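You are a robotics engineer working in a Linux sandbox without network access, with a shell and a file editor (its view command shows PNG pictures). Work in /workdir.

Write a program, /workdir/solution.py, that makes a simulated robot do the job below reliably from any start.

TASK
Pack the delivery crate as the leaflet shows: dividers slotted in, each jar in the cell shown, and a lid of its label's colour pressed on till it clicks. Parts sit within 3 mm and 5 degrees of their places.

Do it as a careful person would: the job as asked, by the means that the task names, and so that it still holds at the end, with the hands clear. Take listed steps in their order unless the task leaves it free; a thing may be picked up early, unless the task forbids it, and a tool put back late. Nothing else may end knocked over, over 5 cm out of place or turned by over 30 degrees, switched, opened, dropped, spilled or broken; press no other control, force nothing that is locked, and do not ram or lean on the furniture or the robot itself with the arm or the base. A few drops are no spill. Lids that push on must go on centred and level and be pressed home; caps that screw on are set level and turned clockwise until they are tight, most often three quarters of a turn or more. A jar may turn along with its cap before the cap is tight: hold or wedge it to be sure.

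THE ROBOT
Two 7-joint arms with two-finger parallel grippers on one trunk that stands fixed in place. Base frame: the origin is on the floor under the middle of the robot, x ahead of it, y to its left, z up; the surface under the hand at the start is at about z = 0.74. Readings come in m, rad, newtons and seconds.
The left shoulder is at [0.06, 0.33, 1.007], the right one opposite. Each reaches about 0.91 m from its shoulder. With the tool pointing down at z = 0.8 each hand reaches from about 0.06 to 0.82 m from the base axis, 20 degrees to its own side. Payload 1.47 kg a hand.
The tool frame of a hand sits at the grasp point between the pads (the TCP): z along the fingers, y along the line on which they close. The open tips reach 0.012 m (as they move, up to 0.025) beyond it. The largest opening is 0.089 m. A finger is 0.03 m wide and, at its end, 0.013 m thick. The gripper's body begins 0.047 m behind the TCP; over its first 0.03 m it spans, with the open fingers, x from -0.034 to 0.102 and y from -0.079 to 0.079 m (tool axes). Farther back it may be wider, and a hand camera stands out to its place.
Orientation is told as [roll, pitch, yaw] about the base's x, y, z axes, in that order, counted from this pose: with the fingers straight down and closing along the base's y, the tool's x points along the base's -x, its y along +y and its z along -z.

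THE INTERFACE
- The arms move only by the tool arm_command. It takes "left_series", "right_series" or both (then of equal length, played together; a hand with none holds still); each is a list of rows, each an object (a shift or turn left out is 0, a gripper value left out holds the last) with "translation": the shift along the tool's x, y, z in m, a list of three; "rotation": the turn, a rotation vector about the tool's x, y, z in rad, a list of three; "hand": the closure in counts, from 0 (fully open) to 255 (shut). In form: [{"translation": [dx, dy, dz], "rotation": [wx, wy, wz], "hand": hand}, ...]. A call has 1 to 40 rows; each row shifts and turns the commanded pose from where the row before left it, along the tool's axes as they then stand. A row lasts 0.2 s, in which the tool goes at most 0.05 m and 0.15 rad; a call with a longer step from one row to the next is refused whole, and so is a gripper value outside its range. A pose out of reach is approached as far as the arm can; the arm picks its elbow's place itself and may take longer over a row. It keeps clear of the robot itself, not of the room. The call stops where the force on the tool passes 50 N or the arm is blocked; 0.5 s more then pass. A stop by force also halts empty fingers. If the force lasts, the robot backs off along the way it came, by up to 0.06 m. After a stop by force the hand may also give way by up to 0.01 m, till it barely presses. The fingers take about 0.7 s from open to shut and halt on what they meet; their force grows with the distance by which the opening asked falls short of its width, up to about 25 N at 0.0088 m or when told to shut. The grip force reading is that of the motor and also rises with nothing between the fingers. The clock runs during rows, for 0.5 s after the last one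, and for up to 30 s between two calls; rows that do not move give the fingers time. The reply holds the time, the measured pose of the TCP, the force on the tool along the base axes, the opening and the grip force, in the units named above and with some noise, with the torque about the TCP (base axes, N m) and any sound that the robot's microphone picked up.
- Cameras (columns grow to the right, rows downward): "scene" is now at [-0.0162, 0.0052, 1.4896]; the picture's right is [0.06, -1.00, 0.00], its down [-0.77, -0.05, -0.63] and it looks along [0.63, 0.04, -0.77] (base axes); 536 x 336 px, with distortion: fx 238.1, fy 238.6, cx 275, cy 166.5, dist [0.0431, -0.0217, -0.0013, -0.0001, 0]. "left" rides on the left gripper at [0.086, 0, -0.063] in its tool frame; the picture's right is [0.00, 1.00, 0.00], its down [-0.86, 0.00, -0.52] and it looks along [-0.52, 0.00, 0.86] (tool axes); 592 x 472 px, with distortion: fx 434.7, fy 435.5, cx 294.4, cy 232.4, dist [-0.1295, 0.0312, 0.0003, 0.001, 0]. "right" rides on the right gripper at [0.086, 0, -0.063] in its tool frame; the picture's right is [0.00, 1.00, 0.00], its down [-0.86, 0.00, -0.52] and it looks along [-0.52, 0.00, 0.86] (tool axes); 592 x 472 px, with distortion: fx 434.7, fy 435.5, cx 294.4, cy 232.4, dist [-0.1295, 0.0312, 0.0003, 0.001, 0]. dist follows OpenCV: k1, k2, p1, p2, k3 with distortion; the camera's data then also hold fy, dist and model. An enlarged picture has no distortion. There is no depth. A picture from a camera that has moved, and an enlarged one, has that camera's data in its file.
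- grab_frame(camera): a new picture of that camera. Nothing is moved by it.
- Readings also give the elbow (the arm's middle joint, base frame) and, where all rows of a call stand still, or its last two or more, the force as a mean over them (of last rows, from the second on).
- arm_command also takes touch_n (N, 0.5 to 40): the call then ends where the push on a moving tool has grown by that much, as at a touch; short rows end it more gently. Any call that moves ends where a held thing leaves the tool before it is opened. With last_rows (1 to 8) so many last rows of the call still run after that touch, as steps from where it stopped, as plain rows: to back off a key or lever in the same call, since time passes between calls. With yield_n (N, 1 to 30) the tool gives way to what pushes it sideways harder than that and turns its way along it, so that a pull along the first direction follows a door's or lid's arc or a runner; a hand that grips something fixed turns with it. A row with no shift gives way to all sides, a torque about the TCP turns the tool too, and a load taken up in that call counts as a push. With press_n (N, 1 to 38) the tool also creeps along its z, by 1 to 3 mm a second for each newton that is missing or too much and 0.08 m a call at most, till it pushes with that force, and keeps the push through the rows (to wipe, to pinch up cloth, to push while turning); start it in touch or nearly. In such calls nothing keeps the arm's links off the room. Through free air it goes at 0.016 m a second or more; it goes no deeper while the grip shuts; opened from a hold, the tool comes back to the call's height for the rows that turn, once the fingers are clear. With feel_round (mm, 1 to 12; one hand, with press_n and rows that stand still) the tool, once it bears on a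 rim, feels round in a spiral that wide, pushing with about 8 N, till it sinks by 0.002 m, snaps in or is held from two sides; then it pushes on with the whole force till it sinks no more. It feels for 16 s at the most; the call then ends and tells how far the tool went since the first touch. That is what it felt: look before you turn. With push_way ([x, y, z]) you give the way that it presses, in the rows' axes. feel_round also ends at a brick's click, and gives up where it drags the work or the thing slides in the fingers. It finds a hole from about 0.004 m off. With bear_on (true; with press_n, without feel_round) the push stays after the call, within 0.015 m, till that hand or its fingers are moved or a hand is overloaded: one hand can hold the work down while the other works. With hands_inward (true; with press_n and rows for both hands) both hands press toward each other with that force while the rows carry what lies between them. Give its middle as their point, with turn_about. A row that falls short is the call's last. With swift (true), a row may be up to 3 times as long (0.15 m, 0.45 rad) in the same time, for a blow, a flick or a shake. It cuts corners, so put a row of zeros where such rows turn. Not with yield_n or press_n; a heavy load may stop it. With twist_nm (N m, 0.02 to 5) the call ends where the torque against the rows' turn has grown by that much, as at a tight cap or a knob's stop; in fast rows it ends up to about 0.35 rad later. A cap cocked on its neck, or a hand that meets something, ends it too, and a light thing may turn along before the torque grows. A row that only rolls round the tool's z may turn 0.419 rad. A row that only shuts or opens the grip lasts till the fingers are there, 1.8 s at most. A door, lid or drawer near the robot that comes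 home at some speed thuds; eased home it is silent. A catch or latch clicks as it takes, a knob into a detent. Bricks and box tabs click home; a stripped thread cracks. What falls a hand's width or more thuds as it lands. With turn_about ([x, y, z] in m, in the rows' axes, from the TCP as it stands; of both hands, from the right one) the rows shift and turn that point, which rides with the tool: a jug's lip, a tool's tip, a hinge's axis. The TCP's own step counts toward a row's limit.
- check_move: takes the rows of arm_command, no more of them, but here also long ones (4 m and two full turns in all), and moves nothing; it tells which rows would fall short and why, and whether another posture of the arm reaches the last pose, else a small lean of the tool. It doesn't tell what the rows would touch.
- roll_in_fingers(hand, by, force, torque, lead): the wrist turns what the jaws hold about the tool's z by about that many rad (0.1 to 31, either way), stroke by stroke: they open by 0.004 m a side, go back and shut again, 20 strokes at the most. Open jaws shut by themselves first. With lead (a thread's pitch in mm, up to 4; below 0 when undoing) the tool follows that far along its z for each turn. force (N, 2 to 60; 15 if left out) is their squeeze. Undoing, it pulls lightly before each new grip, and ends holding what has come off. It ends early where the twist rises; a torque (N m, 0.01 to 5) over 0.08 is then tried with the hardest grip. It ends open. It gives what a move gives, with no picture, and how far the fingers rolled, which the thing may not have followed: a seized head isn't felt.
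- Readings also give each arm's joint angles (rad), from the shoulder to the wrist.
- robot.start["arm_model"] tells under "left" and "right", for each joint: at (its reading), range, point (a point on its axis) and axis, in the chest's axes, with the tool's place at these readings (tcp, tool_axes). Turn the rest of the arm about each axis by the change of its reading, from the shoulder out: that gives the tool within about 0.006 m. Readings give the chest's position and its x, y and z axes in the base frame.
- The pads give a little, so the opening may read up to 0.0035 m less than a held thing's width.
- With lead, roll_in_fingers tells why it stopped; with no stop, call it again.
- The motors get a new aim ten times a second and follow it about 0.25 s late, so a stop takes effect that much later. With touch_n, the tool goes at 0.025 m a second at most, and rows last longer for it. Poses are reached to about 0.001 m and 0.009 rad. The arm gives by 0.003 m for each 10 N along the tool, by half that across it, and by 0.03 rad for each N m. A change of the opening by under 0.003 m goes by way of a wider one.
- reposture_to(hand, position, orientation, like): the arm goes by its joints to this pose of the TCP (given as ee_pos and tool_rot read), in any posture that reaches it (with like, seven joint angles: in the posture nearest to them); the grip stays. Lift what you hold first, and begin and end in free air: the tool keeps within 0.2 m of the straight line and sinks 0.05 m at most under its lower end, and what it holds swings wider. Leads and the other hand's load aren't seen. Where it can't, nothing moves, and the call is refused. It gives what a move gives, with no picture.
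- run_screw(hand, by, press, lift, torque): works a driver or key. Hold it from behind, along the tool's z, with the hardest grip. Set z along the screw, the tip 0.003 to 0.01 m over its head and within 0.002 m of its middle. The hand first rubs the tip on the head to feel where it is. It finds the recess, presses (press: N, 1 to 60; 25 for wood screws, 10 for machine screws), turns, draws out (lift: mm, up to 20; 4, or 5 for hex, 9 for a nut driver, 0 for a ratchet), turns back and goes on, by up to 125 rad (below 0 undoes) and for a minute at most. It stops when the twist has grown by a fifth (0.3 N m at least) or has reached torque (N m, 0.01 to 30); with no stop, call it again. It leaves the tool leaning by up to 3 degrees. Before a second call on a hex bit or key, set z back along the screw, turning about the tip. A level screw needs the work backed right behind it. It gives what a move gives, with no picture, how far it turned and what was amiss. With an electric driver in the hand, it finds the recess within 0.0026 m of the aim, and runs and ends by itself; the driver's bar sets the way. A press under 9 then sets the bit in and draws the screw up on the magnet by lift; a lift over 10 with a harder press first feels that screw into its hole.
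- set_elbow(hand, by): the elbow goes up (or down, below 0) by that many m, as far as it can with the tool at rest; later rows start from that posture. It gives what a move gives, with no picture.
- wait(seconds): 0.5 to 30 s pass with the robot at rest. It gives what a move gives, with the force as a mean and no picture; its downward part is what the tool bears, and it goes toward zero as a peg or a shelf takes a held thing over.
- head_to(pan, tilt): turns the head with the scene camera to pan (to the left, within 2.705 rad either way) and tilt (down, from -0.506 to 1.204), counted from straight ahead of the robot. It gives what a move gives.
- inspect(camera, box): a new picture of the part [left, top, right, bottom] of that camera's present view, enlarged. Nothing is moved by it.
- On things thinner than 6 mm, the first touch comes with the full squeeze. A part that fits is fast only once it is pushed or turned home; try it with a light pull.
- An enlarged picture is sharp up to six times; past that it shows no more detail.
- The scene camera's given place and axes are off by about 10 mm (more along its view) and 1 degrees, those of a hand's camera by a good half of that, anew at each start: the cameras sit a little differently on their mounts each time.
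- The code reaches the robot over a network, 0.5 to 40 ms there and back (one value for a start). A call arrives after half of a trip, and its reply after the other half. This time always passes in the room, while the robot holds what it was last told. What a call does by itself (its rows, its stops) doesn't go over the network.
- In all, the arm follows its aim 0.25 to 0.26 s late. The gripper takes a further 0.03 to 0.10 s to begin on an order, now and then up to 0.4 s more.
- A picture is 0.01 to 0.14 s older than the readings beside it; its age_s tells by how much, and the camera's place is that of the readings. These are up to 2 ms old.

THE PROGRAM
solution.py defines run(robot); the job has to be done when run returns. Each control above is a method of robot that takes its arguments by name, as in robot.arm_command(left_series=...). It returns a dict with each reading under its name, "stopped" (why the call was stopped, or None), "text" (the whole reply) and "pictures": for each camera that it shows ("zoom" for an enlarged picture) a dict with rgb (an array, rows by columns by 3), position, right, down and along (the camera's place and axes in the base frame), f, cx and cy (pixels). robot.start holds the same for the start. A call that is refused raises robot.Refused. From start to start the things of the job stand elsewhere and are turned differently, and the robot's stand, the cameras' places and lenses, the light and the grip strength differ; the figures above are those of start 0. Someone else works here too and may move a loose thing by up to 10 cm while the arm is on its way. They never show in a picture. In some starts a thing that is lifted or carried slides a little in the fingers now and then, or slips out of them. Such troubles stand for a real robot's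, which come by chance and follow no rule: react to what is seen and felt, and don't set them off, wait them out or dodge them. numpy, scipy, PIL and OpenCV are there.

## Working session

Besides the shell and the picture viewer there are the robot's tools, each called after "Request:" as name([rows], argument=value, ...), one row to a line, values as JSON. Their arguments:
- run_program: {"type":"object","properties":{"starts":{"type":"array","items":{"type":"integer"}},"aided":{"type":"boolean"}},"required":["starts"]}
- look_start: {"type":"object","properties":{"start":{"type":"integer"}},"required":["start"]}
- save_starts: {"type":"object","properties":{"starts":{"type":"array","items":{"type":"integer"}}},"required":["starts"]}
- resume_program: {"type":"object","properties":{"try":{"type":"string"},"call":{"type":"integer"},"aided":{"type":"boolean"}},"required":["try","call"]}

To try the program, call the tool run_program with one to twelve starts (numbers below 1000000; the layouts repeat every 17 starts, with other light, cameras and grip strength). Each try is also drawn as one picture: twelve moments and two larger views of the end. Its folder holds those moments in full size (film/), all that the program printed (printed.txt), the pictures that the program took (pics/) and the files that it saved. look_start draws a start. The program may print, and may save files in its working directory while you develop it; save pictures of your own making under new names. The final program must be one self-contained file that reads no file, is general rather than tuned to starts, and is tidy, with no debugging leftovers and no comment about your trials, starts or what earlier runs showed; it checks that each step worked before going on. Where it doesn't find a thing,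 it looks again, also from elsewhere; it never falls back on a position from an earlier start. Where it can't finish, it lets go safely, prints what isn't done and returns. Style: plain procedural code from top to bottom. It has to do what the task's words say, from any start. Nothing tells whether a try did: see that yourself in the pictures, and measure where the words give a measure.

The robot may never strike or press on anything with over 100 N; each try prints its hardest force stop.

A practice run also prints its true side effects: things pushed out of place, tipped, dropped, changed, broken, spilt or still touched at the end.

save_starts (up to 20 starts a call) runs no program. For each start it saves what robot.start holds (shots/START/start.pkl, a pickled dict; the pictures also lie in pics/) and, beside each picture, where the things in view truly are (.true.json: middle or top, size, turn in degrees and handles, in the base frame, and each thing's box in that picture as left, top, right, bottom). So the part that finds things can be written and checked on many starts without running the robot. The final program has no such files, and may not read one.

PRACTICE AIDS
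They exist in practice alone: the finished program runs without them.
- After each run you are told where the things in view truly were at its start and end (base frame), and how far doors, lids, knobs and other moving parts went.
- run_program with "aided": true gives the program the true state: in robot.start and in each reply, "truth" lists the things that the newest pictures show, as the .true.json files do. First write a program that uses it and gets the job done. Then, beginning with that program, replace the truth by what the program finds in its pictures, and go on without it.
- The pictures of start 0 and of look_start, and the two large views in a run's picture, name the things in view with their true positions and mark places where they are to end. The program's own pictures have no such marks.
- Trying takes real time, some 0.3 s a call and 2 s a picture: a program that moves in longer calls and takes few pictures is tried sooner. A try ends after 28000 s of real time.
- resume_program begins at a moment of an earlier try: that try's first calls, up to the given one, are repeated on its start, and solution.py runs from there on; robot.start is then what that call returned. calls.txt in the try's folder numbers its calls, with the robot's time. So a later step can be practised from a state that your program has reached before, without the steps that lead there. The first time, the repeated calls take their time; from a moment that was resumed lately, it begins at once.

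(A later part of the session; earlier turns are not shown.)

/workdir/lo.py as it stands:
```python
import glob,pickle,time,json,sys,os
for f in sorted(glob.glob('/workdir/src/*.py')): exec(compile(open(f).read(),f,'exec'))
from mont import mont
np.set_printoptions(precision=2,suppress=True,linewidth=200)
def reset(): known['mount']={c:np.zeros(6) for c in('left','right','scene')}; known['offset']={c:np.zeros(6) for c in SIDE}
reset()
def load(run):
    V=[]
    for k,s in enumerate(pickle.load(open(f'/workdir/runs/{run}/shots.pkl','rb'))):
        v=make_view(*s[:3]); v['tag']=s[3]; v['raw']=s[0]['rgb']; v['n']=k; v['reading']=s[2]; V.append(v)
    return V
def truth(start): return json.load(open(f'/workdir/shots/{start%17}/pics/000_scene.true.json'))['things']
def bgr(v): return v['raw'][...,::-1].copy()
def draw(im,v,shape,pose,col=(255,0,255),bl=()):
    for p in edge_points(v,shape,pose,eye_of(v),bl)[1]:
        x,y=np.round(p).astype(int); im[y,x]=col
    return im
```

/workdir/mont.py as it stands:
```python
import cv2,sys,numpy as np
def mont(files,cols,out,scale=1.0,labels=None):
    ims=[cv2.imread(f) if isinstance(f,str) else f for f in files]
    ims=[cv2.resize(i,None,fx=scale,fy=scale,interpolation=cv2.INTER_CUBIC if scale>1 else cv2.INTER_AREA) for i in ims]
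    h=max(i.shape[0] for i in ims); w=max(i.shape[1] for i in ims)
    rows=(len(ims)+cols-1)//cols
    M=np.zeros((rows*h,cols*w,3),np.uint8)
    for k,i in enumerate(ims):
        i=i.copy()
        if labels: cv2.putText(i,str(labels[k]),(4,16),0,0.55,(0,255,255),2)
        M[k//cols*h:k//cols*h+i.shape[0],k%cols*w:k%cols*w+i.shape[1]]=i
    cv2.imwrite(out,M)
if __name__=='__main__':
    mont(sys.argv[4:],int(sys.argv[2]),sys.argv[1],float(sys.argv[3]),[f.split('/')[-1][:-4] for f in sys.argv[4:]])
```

View /workdir/start0/pics/000_scene.png

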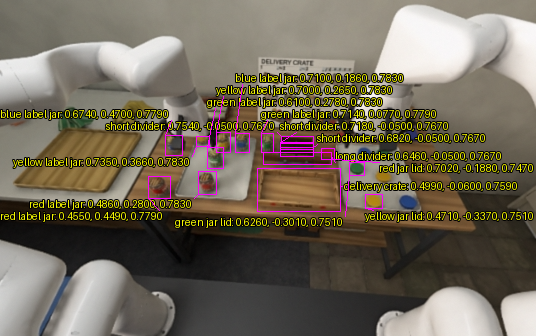

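```bash
cd /workdir && python3 t6.py 006_start0 006_start2 006_start13 006_start14 2>&1 | tail -60; ls runs; python3 -c "
import json
for t in json.load(open('shots/0/pics/000_scene.true.json'))['things']: print(t)"
```

```text
006_start0 crate [-11.97  13.29] -90.74972842502584 -90.0 0.8262548262548263 3.0665998458862305
  cal [ 0.02  0.09 -0.91] -90.43 [0.98 0.98 0.91 0.97 0.92 0.99 0.96 0.95 0.97] 7.0 [-1.38  3.36  0.15 -1.19 -6.54  5.29] [ -2.93   0.42  -2.62 -11.     1.21  11.49] [  0.92  -1.13 -14.73  14.43   9.38  -7.9 ]
  dots 0.97673243 0.0
  rack [ 0.17 -1.65] -90.5 -90.0 0.970886075949367 0.8
  plan ['yellow', 'red', 'green', 'blue', 'green', 'yellow', 'blue', 'red']
   jar red [(0.57, 509), (0.55, 4), (0.54, 5), (0.34, 537)]
   jar yellow [(0.56, 6), (0.47, 4), (0.31, 417), (0.31, 334)]
   jar green [(0.53, 4), (0.49, 3), (0.44, 242), (0.27, 209)]
   jar blue [(0.52, 5), (0.5, 3), (0.48, 272), (0.31, 404)]
   lid red [(1.0, 134), (0.78, 3), (0.63, 299), (0.28, 262)]
   lid yellow [(0.98, 135), (0.81, 2), (0.3, 534), (0.27, 460)]
   lid green [(0.99, 154), (0.99, 3), (0.82, 469), (0.25, 355)]
   lid blue [(0.99, 1000), (0.99, 1000), (0.56, 1000), (0.52, 1000)]
  t 0.6934256553649902
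006_start2 crate [-13.18  -4.49] -90.81336039656728 -91.0 0.9845559845559846 2.947709798812866
  cal [-0.67 -0.59 -1.09] -90.81 [0.98 0.98 0.97 0.98 0.9  0.98 0.94 0.96 0.98] 5.9 [ 4.41  1.89  1.15 -5.4  -0.17  5.89] [ 8.65  4.51 -2.86 -2.38 -9.33  3.35] [-1.4  -0.87  9.95  7.31 -2.44  1.82]
  dots 0.9887809 0.0
  rack [-0.57 -0.47] -83.3 -83.0 0.9835234474017744 0.8
  plan ['yellow', 'red', 'green', 'blue', 'green', 'yellow', 'blue', 'red']
   jar red [(0.68, 2), (0.6, 2), (0.53, 439), (0.42, 319)]
   jar yellow [(0.4, 5), (0.37, 3), (0.3, 332), (0.3, 485)]
   jar green [(0.44, 4), (0.4, 2), (0.26, 118), (0.23, 175)]
   jar blue [(0.45, 3), (0.42, 386), (0.33, 2)]
   lid red [(1.0, 2), (1.0, 179), (0.31, 365), (0.28, 313)]
   lid yellow [(0.99, 205), (0.98, 2), (0.3, 514), (0.25, 435)]
   lid green [(0.99, 3), (0.99, 190), (0.26, 405), (0.23, 435)]
   lid blue [(0.99, 1000), (0.99, 1000), (0.57, 1000), (0.53, 1000)]
  t 1.0579633712768555
006_start13 crate [-4.26  5.82] -88.03749930402194 -88.0 0.9806949806949807 3.0699453353881836
  cal [-0.52 -0.72 -0.86] -88.06 [0.99 0.99 0.91 0.98 0.85 0.99 0.97 0.95 0.98] 6.2 [  1.66   4.25  -4.69  -5.88  -4.88 -13.61] [ 4.39 -1.7  -2.01 -2.82 -4.   -2.28] [ 5.05  9.02  4.58 11.77  1.24  0.09]
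  dots 0.9753681 0.0
  rack [-0.34 -1.7 ] -99.8 -99.0 0.9974651457541192 0.9
  plan ['yellow', 'red', 'green', 'blue', 'green', 'yellow', 'blue', 'red']
   jar red [(0.5, 3), (0.5, 3), (0.28, 448), (0.23, 454)]
   jar yellow [(0.58, 3), (0.53, 3), (0.35, 430), (0.31, 296)]
   jar green [(0.57, 3), (0.55, 3), (0.28, 246), (0.24, 274)]
   jar blue [(0.45, 2), (0.44, 3), (0.33, 415)]
   lid red [(1.0, 2), (1.0, 226), (0.48, 341), (0.26, 148)]
   lid yellow [(0.99, 2), (0.87, 131), (0.39, 409), (0.28, 469)]
   lid green [(0.99, 3), (0.88, 283), (0.25, 302), (0.23, 282)]
   lid blue [(0.98, 1000), (0.83, 1000), (0.53, 1000), (0.48, 1000)]
  t 0.8656964302062988
006_start14 crate [ 11.36 -11.81] -90.74693186806077 89.0 0.9575289575289575 3.009948968887329
  cal [ 0.34 -0.32 -0.45] -90.66 [0.85 0.96 0.97 0.96 0.94 0.98 0.83 0.96 0.96] 5.9 [-4.59  1.28 -5.04  3.79 -1.94 -4.8 ] [ 1.34  3.31 -2.11  1.16  9.15 -8.19] [  1.65  -0.    -0.82 -12.9  -14.17  11.62]
  dots 0.0 0.7000143
  rack [-0.08 -0.39] -85.3 -85.0 0.9848101265822785 0.8
  plan ['yellow', 'red', 'green', 'blue', 'green', 'yellow', 'blue', 'red']
   jar red [(0.62, 516), (0.58, 3), (0.5, 500), (0.49, 2)]
   jar yellow [(0.5, 2), (0.32, 531), (0.28, 184), (0.1, 15)]
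   jar green [(0.5, 2), (0.5, 3), (0.28, 244), (0.23, 278)]
   jar blue [(0.6, 2), (0.51, 3), (0.38, 327), (0.15, 368)]
   lid red [(1.0, 136), (1.0, 4), (0.99, 365), (0.8, 306)]
   lid yellow [(1.0, 269), (0.95, 4), (0.8, 534), (0.26, 453)]
   lid green [(0.96, 6), (0.9, 180), (0.24, 463), (0.0, 450)]
   lid blue [(0.99, 1000), (0.99, 1000), (0.56, 1000), (0.49, 1000)]
  t 0.5664269924163818
002_start0
003_start14
004_start14
005_start0
006_start0
006_start13
006_start14
006_start2
{'name': 'delivery crate', 'centre': [0.499, -0.06, 0.759], 'size': [0.292, 0.152, 0.038], 'yaw': -90.0, 'tilt': 0, 'foot_top_z': [0.74, 0.778], 'box': [257, 168, 340, 211]}
{'name': 'long divider', 'centre': [0.646, -0.05, 0.767], 'size': [0.28, 0.006, 0.042], 'yaw': -90.0, 'tilt': 0, 'foot_top_z': [0.746, 0.788], 'box': [263, 152, 331, 164]}
{'name': 'short divider', 'centre': [0.682, -0.05, 0.767], 'size': [0.14, 0.006, 0.042], 'yaw': -90.0, 'tilt': 0, 'foot_top_z': [0.746, 0.788], 'box': [280, 147, 313, 156]}
{'name': 'short divider', 'centre': [0.718, -0.05, 0.767], 'size': [0.14, 0.006, 0.042], 'yaw': -90.0, 'tilt': 0, 'foot_top_z': [0.746, 0.788], 'box': [280, 142, 313, 149]}
{'name': 'short divider', 'centre': [0.754, -0.05, 0.767], 'size': [0.14, 0.006, 0.042], 'yaw': -90.0, 'tilt': 0, 'foot_top_z': [0.746, 0.788], 'box': [281, 136, 313, 143]}
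{'name': 'yellow label jar', 'centre': [0.735, 0.366, 0.783], 'size': [0.052, 0.052, 0.078], 'yaw': 79.0, 'tilt': 0, 'foot_top_z': [0.744, 0.822], 'box': [196, 136, 209, 146]}
{'name': 'red label jar', 'centre': [0.486, 0.28, 0.783], 'size': [0.052, 0.052, 0.078], 'yaw': 96.0, 'tilt': 0, 'foot_top_z': [0.744, 0.822], 'box': [198, 171, 216, 194]}
{'name': 'green label jar', 'centre': [0.714, 0.077, 0.779], 'size': [0.052, 0.052, 0.078], 'yaw': -83.0, 'tilt': 0, 'foot_top_z': [0.74, 0.818], 'box': [261, 133, 273, 152]}
{'name': 'blue label jar', 'centre': [0.674, 0.47, 0.779], 'size': [0.052, 0.052, 0.078], 'yaw': -47.0, 'tilt': 0, 'foot_top_z': [0.74, 0.818], 'box': [165, 135, 182, 155]}
{'name': 'green label jar', 'centre': [0.61, 0.278, 0.783], 'size': [0.052, 0.052, 0.078], 'yaw': 160.0, 'tilt': 0, 'foot_top_z': [0.744, 0.822], 'box': [207, 147, 223, 168]}
{'name': 'yellow label jar', 'centre': [0.7, 0.265, 0.783], 'size': [0.052, 0.052, 0.078], 'yaw': -65.0, 'tilt': 0, 'foot_top_z': [0.744, 0.822], 'box': [216, 132, 230, 152]}
{'name': 'blue label jar', 'centre': [0.71, 0.186, 0.783], 'size': [0.052, 0.052, 0.078], 'yaw': -95.0, 'tilt': 0, 'foot_top_z': [0.744, 0.822], 'box': [235, 133, 249, 152]}
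{'name': 'red label jar', 'centre': [0.455, 0.449, 0.779], 'size': [0.052, 0.052, 0.078], 'yaw': 95.0, 'tilt': 0, 'foot_top_z': [0.74, 0.818], 'box': [148, 176, 170, 198]}
{'name': 'yellow jar lid', 'centre': [0.471, -0.337, 0.751], 'size': [0.055, 0.055, 0.014], 'yaw': -179.0, 'tilt': 0, 'foot_top_z': [0.744, 0.758], 'box': [365, 194, 382, 208]}
{'name': 'red jar lid', 'centre': [0.702, -0.188, 0.747], 'size': [0.055, 0.055, 0.014], 'yaw': 75.0, 'tilt': 0, 'foot_top_z': [0.74, 0.754], 'box': [321, 148, 334, 159]}
{'name': 'green jar lid', 'centre': [0.626, -0.301, 0.751], 'size': [0.055, 0.055, 0.014], 'yaw': -6.0, 'tilt': 0, 'foot_top_z': [0.744, 0.758], 'box': [349, 162, 364, 175]}
```

View /workdir/tmp/a.png

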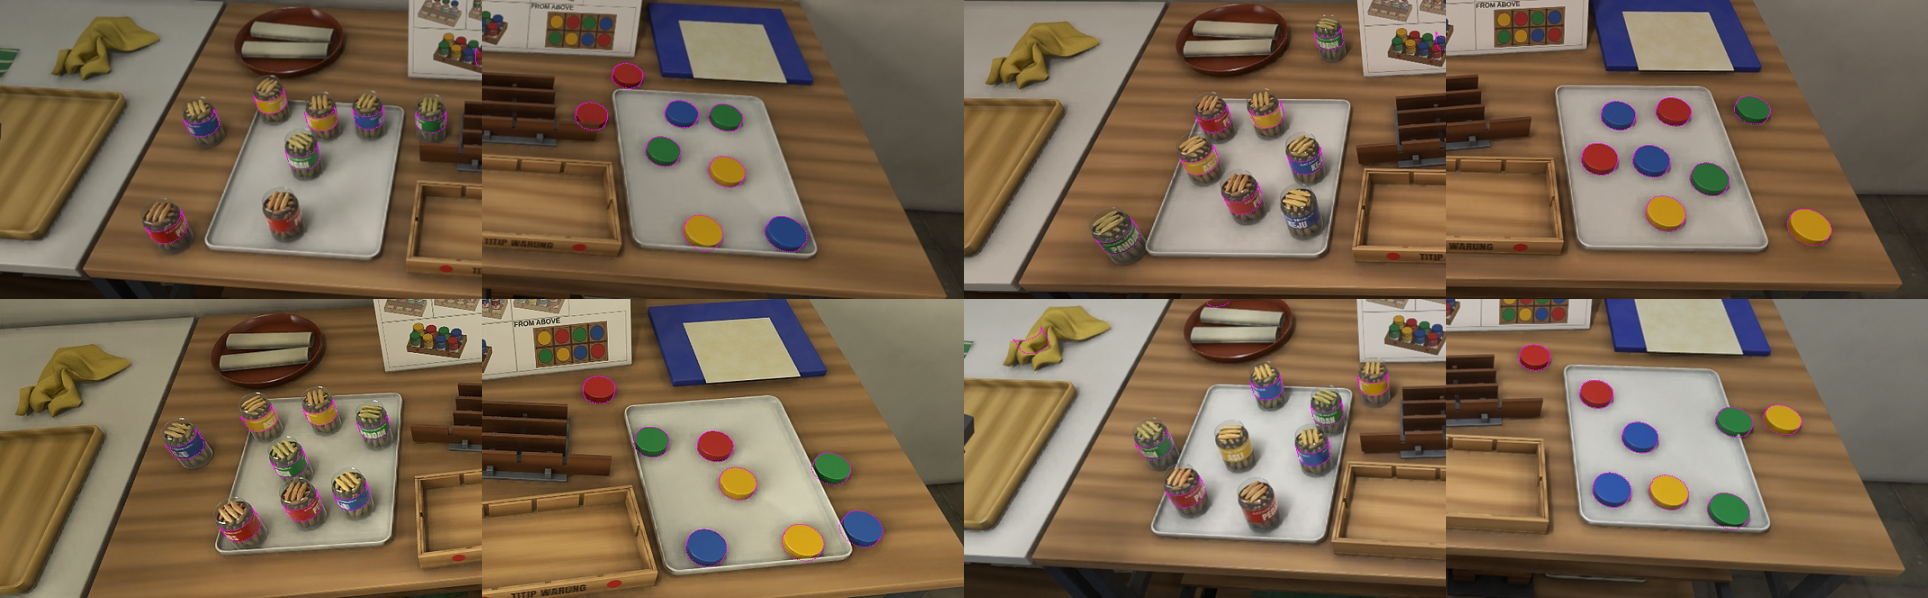

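```bash
cd /workdir && ls runs/006_start0/pics runs/005_start0/pics | head -80; python3 - <<'E'
import json
for s in range(17):
    T=json.load(open(f'shots/{s}/pics/000_scene.true.json'))['things']
    print(s,'crate',T[0]['centre'][:2],T[0]['yaw'],'long',T[1]['centre'][:2],T[1]['yaw'],' jars',[(round(t['centre'][0],2),round(t['centre'][1],2)) for t in T if 'label' in t['name']])
E
```

```text
runs/005_start0/pics:
000_left.json
000_left.png
000_right.json
000_right.png
000_scene.json
000_scene.png
003_right.json
003_right.png
017_right.json
017_right.png
019_right.json
019_right.png
022_right.json
022_right.png
024_right.json
024_right.png
026_right.json
026_right.png
027_zoom.json
027_zoom.png
030_right.json
030_right.png
031_zoom.json
031_zoom.png
033_right.json
033_right.png
035_right.json
035_right.png
038_right.json
038_right.png
040_right.json
040_right.png
043_right.json
043_right.png
045_right.json
045_right.png
047_right.json
047_right.png
051_left.json
051_left.png
053_left.json
053_left.png
056_left.json
056_left.png
058_left.json
058_left.png
061_left.json
061_left.png
063_left.json
063_left.png
064_zoom.json
064_zoom.png
066_left.json
066_left.png
067_zoom.json
067_zoom.png
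070_left.json
070_left.png
071_zoom.json
071_zoom.png
073_left.json
073_left.png
074_zoom.json
074_zoom.png
076_left.json
076_left.png
077_zoom.json
077_zoom.png
080_left.json
080_left.png
081_zoom.json
081_zoom.png

runs/006_start0/pics:
000_left.json
000_left.png
000_right.json
000_right.png
000_scene.json
0 crate [0.499, -0.06] -90.0 long [0.646, -0.05] -90.0  jars [(0.73, 0.37), (0.49, 0.28), (0.71, 0.08), (0.67, 0.47), (0.61, 0.28), (0.7, 0.27), (0.71, 0.19), (0.46, 0.45)]
1 crate [0.52, -0.05] -90.0 long [0.638, -0.045] -93.0  jars [(0.74, 0.17), (0.48, 0.34), (0.81, 0.01), (0.47, 0.18), (0.68, 0.28), (0.7, 0.37), (0.51, 0.48), (0.69, 0.47)]
2 crate [0.509, -0.009] -91.0 long [0.64, 0.012] -83.0  jars [(0.6, 0.4), (0.69, 0.4), (0.92, 0.24), (0.5, 0.22), (0.45, 0.48), (0.7, 0.32), (0.6, 0.23), (0.52, 0.31)]
3 crate [0.505, 0.039] -88.0 long [0.646, 0.05] -90.0  jars [(0.6, 0.36), (0.46, 0.56), (0.76, 0.2), (0.51, 0.27), (0.64, 0.45), (0.72, 0.28), (0.6, 0.28), (0.57, 0.47)]
4 crate [0.52, -0.05] -90.0 long [0.637, -0.04] -89.0  jars [(0.71, 0.48), (0.49, 0.37), (0.72, 0.26), (0.53, 0.16), (0.59, 0.31), (0.81, 0.09), (0.61, 0.16), (0.5, 0.27)]
5 crate [0.467, 0.04] -88.0 long [0.587, 0.051] -87.0  jars [(0.82, 0.33), (0.52, 0.36), (0.77, 0.14), (0.64, 0.35), (0.46, 0.46), (0.59, 0.45), (0.55, 0.26), (0.69, 0.56)]
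6 crate [0.52, 0.05] -90.0 long [0.643, 0.057] -84.0  jars [(0.62, 0.61), (0.65, 0.28), (0.74, 0.32), (0.74, 0.45), (0.61, 0.54), (0.51, 0.34), (0.59, 0.44), (0.79, 0.19)]
7 crate [0.525, 0.043] -96.0 long [0.646, 0.05] -90.0  jars [(0.82, 0.32), (0.46, 0.46), (0.73, 0.18), (0.7, 0.47), (0.56, 0.49), (0.61, 0.39), (0.46, 0.3), (0.48, 0.38)]
8 crate [0.47, 0.0] -90.0 long [0.593, 0.008] -87.0  jars [(0.76, 0.16), (0.6, 0.54), (0.53, 0.31), (0.66, 0.15), (0.45, 0.23), (0.68, 0.31), (0.55, 0.23), (0.42, 0.34)]
9 crate [0.518, -0.059] -90.0 long [0.646, -0.05] -90.0  jars [(0.69, 0.36), (0.5, 0.35), (0.51, 0.45), (0.66, 0.28), (0.81, 0.21), (0.74, 0.08), (0.61, 0.16), (0.58, 0.34)]
10 crate [0.457, -0.103] -97.0 long [0.596, -0.1] -90.0  jars [(0.44, 0.22), (0.47, 0.3), (0.53, 0.21), (0.63, 0.16), (0.56, 0.43), (0.67, 0.28), (0.54, 0.11), (0.42, 0.41)]
11 crate [0.484, 0.035] -91.0 long [0.596, 0.05] -90.0  jars [(0.63, 0.56), (0.44, 0.43), (0.54, 0.44), (0.43, 0.28), (0.66, 0.35), (0.45, 0.58), (0.55, 0.35), (0.64, 0.44)]
12 crate [0.513, -0.054] -91.0 long [0.644, -0.045] -88.0  jars [(0.73, 0.45), (0.5, 0.33), (0.66, 0.17), (0.49, 0.47), (0.74, 0.35), (0.48, 0.18), (0.82, 0.14), (0.6, 0.27)]
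13 crate [0.448, -0.062] -88.0 long [0.6, -0.044] -99.0  jars [(0.67, 0.36), (0.45, 0.35), (0.63, 0.16), (0.49, 0.18), (0.56, 0.29), (0.68, 0.25), (0.63, 0.47), (0.48, 0.26)]
14 crate [0.499, 0.017] 89.0 long [0.638, 0.007] -85.0  jars [(0.59, 0.35), (0.5, 0.4), (0.68, 0.21), (0.74, 0.33), (0.6, 0.48), (0.76, 0.14), (0.59, 0.22), (0.48, 0.28)]
15 crate [0.494, -0.056] -89.0 long [0.646, -0.05] -90.0  jars [(0.6, 0.27), (0.48, 0.35), (0.67, 0.35), (0.71, 0.08), (0.57, 0.36), (0.58, 0.48), (0.6, 0.18), (0.51, 0.24)]
16 crate [0.453, -0.001] -87.0 long [0.596, 0.0] -90.0  jars [(0.64, 0.35), (0.41, 0.33), (0.65, 0.27), (0.45, 0.26), (0.49, 0.36), (0.67, 0.15), (0.56, 0.28), (0.61, 0.42)]
```

```bash
cd /workdir && grep -E "^ *[0-9.]+ (0|1|rz) " runs/006_start0/log.txt | awk '{ $1=""; print }' | uniq -c | head -70; tail -5 runs/006_start0/calls.txt; python3 - <<'E'
from lo import *
V=load('006_start0')
print([ (v['n'],v['tag'],v['camera']) for v in V])
print(V[5]['reading'].keys())
mont([bgr(v) for v in V if v['tag'] in('zf','zc')],2,'tmp/a.png',1.6)
E
```

```text
      6  0 1 [0.56, 0.2992, 1.0001] [-0.002, 0.003, 1.573]
      1  0 1 [0.5603, 0.2982, 1.0] [-0.002, 0.003, 1.573]
      3  0 1 [0.5602, 0.2982, 1.0] [-0.002, 0.003, 1.573]
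      1  0 1 [0.5599, 0.2973, 0.9999] [-0.002, 0.003, 1.573]
      1  0 1 [0.5599, 0.2974, 0.9999] [-0.002, 0.003, 1.573]
      4  0 -1 [0.5612, 0.297, 0.9999] [-0.002, 0.003, 1.573]
      1  0 -1 [0.5599, 0.2981, 1.0001] [-0.002, 0.003, 1.573]
      1  0 -1 [0.56, 0.2981, 1.0] [-0.002, 0.003, 1.573]
      2  0 -1 [0.56, 0.2981, 1.0001] [-0.002, 0.003, 1.573]
      1  0 -1 [0.5598, 0.2993, 0.9999] [-0.002, 0.003, 1.573]
      2  0 -1 [0.5598, 0.2992, 0.9999] [-0.002, 0.003, 1.573]
      1  0 -1 [0.5598, 0.3004, 0.9999] [-0.002, 0.003, 1.573]
      1  1 1 [0.5599, 0.3002, 1.0] [-0.002, 0.003, 1.573]
      1  1 1 [0.5599, 0.3002, 0.9999] [-0.002, 0.003, 1.573]
      2  1 1 [0.5599, 0.3002, 1.0] [-0.002, 0.003, 1.573]
      1  1 1 [0.5589, 0.3001, 1.0] [-0.002, 0.003, 1.573]
      1  1 1 [0.559, 0.3002, 0.9999] [-0.002, 0.003, 1.573]
      1  1 1 [0.559, 0.3002, 1.0] [-0.002, 0.003, 1.573]
      1  1 1 [0.5589, 0.3002, 0.9999] [-0.002, 0.003, 1.573]
      2  1 1 [0.559, 0.3002, 1.0] [-0.002, 0.003, 1.573]
      1  1 1 [0.5577, 0.2999, 0.9998] [-0.002, 0.003, 1.573]
      1  1 1 [0.5578, 0.3001, 0.9998] [-0.002, 0.003, 1.573]
      2  1 -1 [0.5577, 0.3001, 0.9998] [-0.002, 0.003, 1.573]
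      1  1 -1 [0.5578, 0.3, 0.9998] [-0.002, 0.003, 1.573]
      1  1 -1 [0.5577, 0.3001, 0.9998] [-0.002, 0.003, 1.573]
      1  1 -1 [0.5589, 0.3003, 0.9999] [-0.002, 0.003, 1.573]
      1  1 -1 [0.5588, 0.3002, 1.0] [-0.002, 0.003, 1.573]
      1  1 -1 [0.5589, 0.2989, 1.0001] [-0.002, 0.003, 1.573]
      1  1 -1 [0.5601, 0.2992, 0.9999] [-0.002, 0.003, 1.573]
      1  1 -1 [0.5601, 0.2991, 0.9999] [-0.002, 0.003, 1.573]
      1  1 -1 [0.5599, 0.3003, 0.9997] [-0.002, 0.003, 1.573]
      1  1 -1 [0.5599, 0.3002, 0.9997] [-0.002, 0.003, 1.573]
      1  1 -1 [0.5598, 0.3002, 1.001] [-0.002, 0.003, 1.573]
      1  rz 1 [0.5596, 0.299, 0.9999] [-0.002, 0.003, 1.573]
      1  rz 1 [0.5599, 0.3005, 0.9999] [-0.002, 0.003, 1.573]
      1  rz 1 [0.5599, 0.3003, 0.9999] [-0.002, 0.003, 1.573]
      4  rz 1 [0.5599, 0.3003, 0.9999] [-0.002, 0.004, 1.564]
      1  rz 1 [0.5596, 0.3001, 1.0009] [-0.002, 0.004, 1.555]
      1  rz 1 [0.5596, 0.3001, 1.0008] [-0.002, 0.004, 1.555]
      1  rz 1 [0.5598, 0.3003, 0.9998] [-0.002, 0.004, 1.555]
      3  rz -1 [0.5599, 0.3003, 0.9999] [-0.002, 0.004, 1.555]
      1  rz -1 [0.5609, 0.3004, 0.9998] [-0.002, 0.004, 1.564]
      1  rz -1 [0.5598, 0.3002, 0.9999] [-0.002, 0.004, 1.564]
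      1  rz -1 [0.5598, 0.3003, 0.9999] [-0.002, 0.004, 1.564]
      1  rz -1 [0.5599, 0.2993, 1.001] [-0.002, 0.004, 1.564]
      1  rz -1 [0.5599, 0.2994, 1.0009] [-0.002, 0.004, 1.564]
      1  rz -1 [0.5599, 0.2992, 0.9999] [-0.002, 0.003, 1.573]
      1  rz -1 [0.56, 0.2992, 1.0] [-0.002, 0.003, 1.573]
97 107.6 s arm_command
98 107.6 s grab_frame
99 111.0 s arm_command
100 111.0 s grab_frame
101 113.7 s arm_command
[(0, None, 'left'), (1, None, 'right'), (2, None, 'scene'), (3, None, 'scene'), (4, 'zl', 'scene'), (5, 'zc', 'scene'), (6, 'zr', 'scene'), (7, 'zf', 'scene'), (8, 'cal', 'left'), (9, 'cal', 'left'), (10, 'cal', 'left'), (11, 'cal', 'left'), (12, 'side', 'left'), (13, 'side', 'left'), (14, 'cal', 'right'), (15, 'cal', 'right'), (16, 'cal', 'right'), (17, 'cal', 'right'), (18, 'side', 'right'), (19, 'side', 'right')]
dict_keys(['stopped', 'clock', 'left_ee_pos', 'left_tool_rot', 'left_contact_force', 'left_mean force', 'left_torque', 'left_width', 'left_grip_force', 'left_joint angles', 'left_elbow', 'right_ee_pos', 'right_tool_rot', 'right_contact_force', 'right_mean force', 'right_torque', 'right_width', 'right_grip_force', 'right_joint angles', 'right_elbow', "right joints allow a turn about the tool's z of", 'chest position', 'chest axes', 'head pan, tilt', 'truth'])
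```

View /workdir/tmp/a.png

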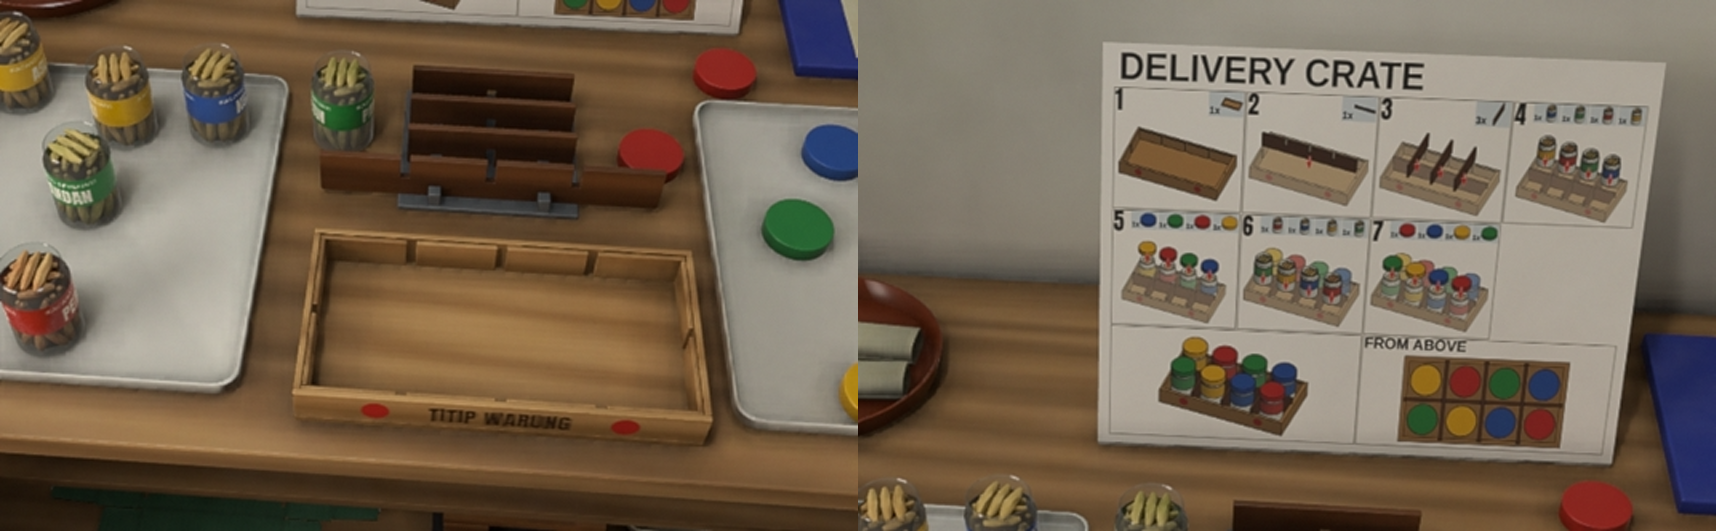

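```bash
cd /workdir && python3 mont.py tmp/a.png 4 0.75 runs/005_start0/pics/{040_right,043_right,047_right,058_left,061_left,064_zoom,073_left,077_zoom}.png
```

```text
(no output)
```

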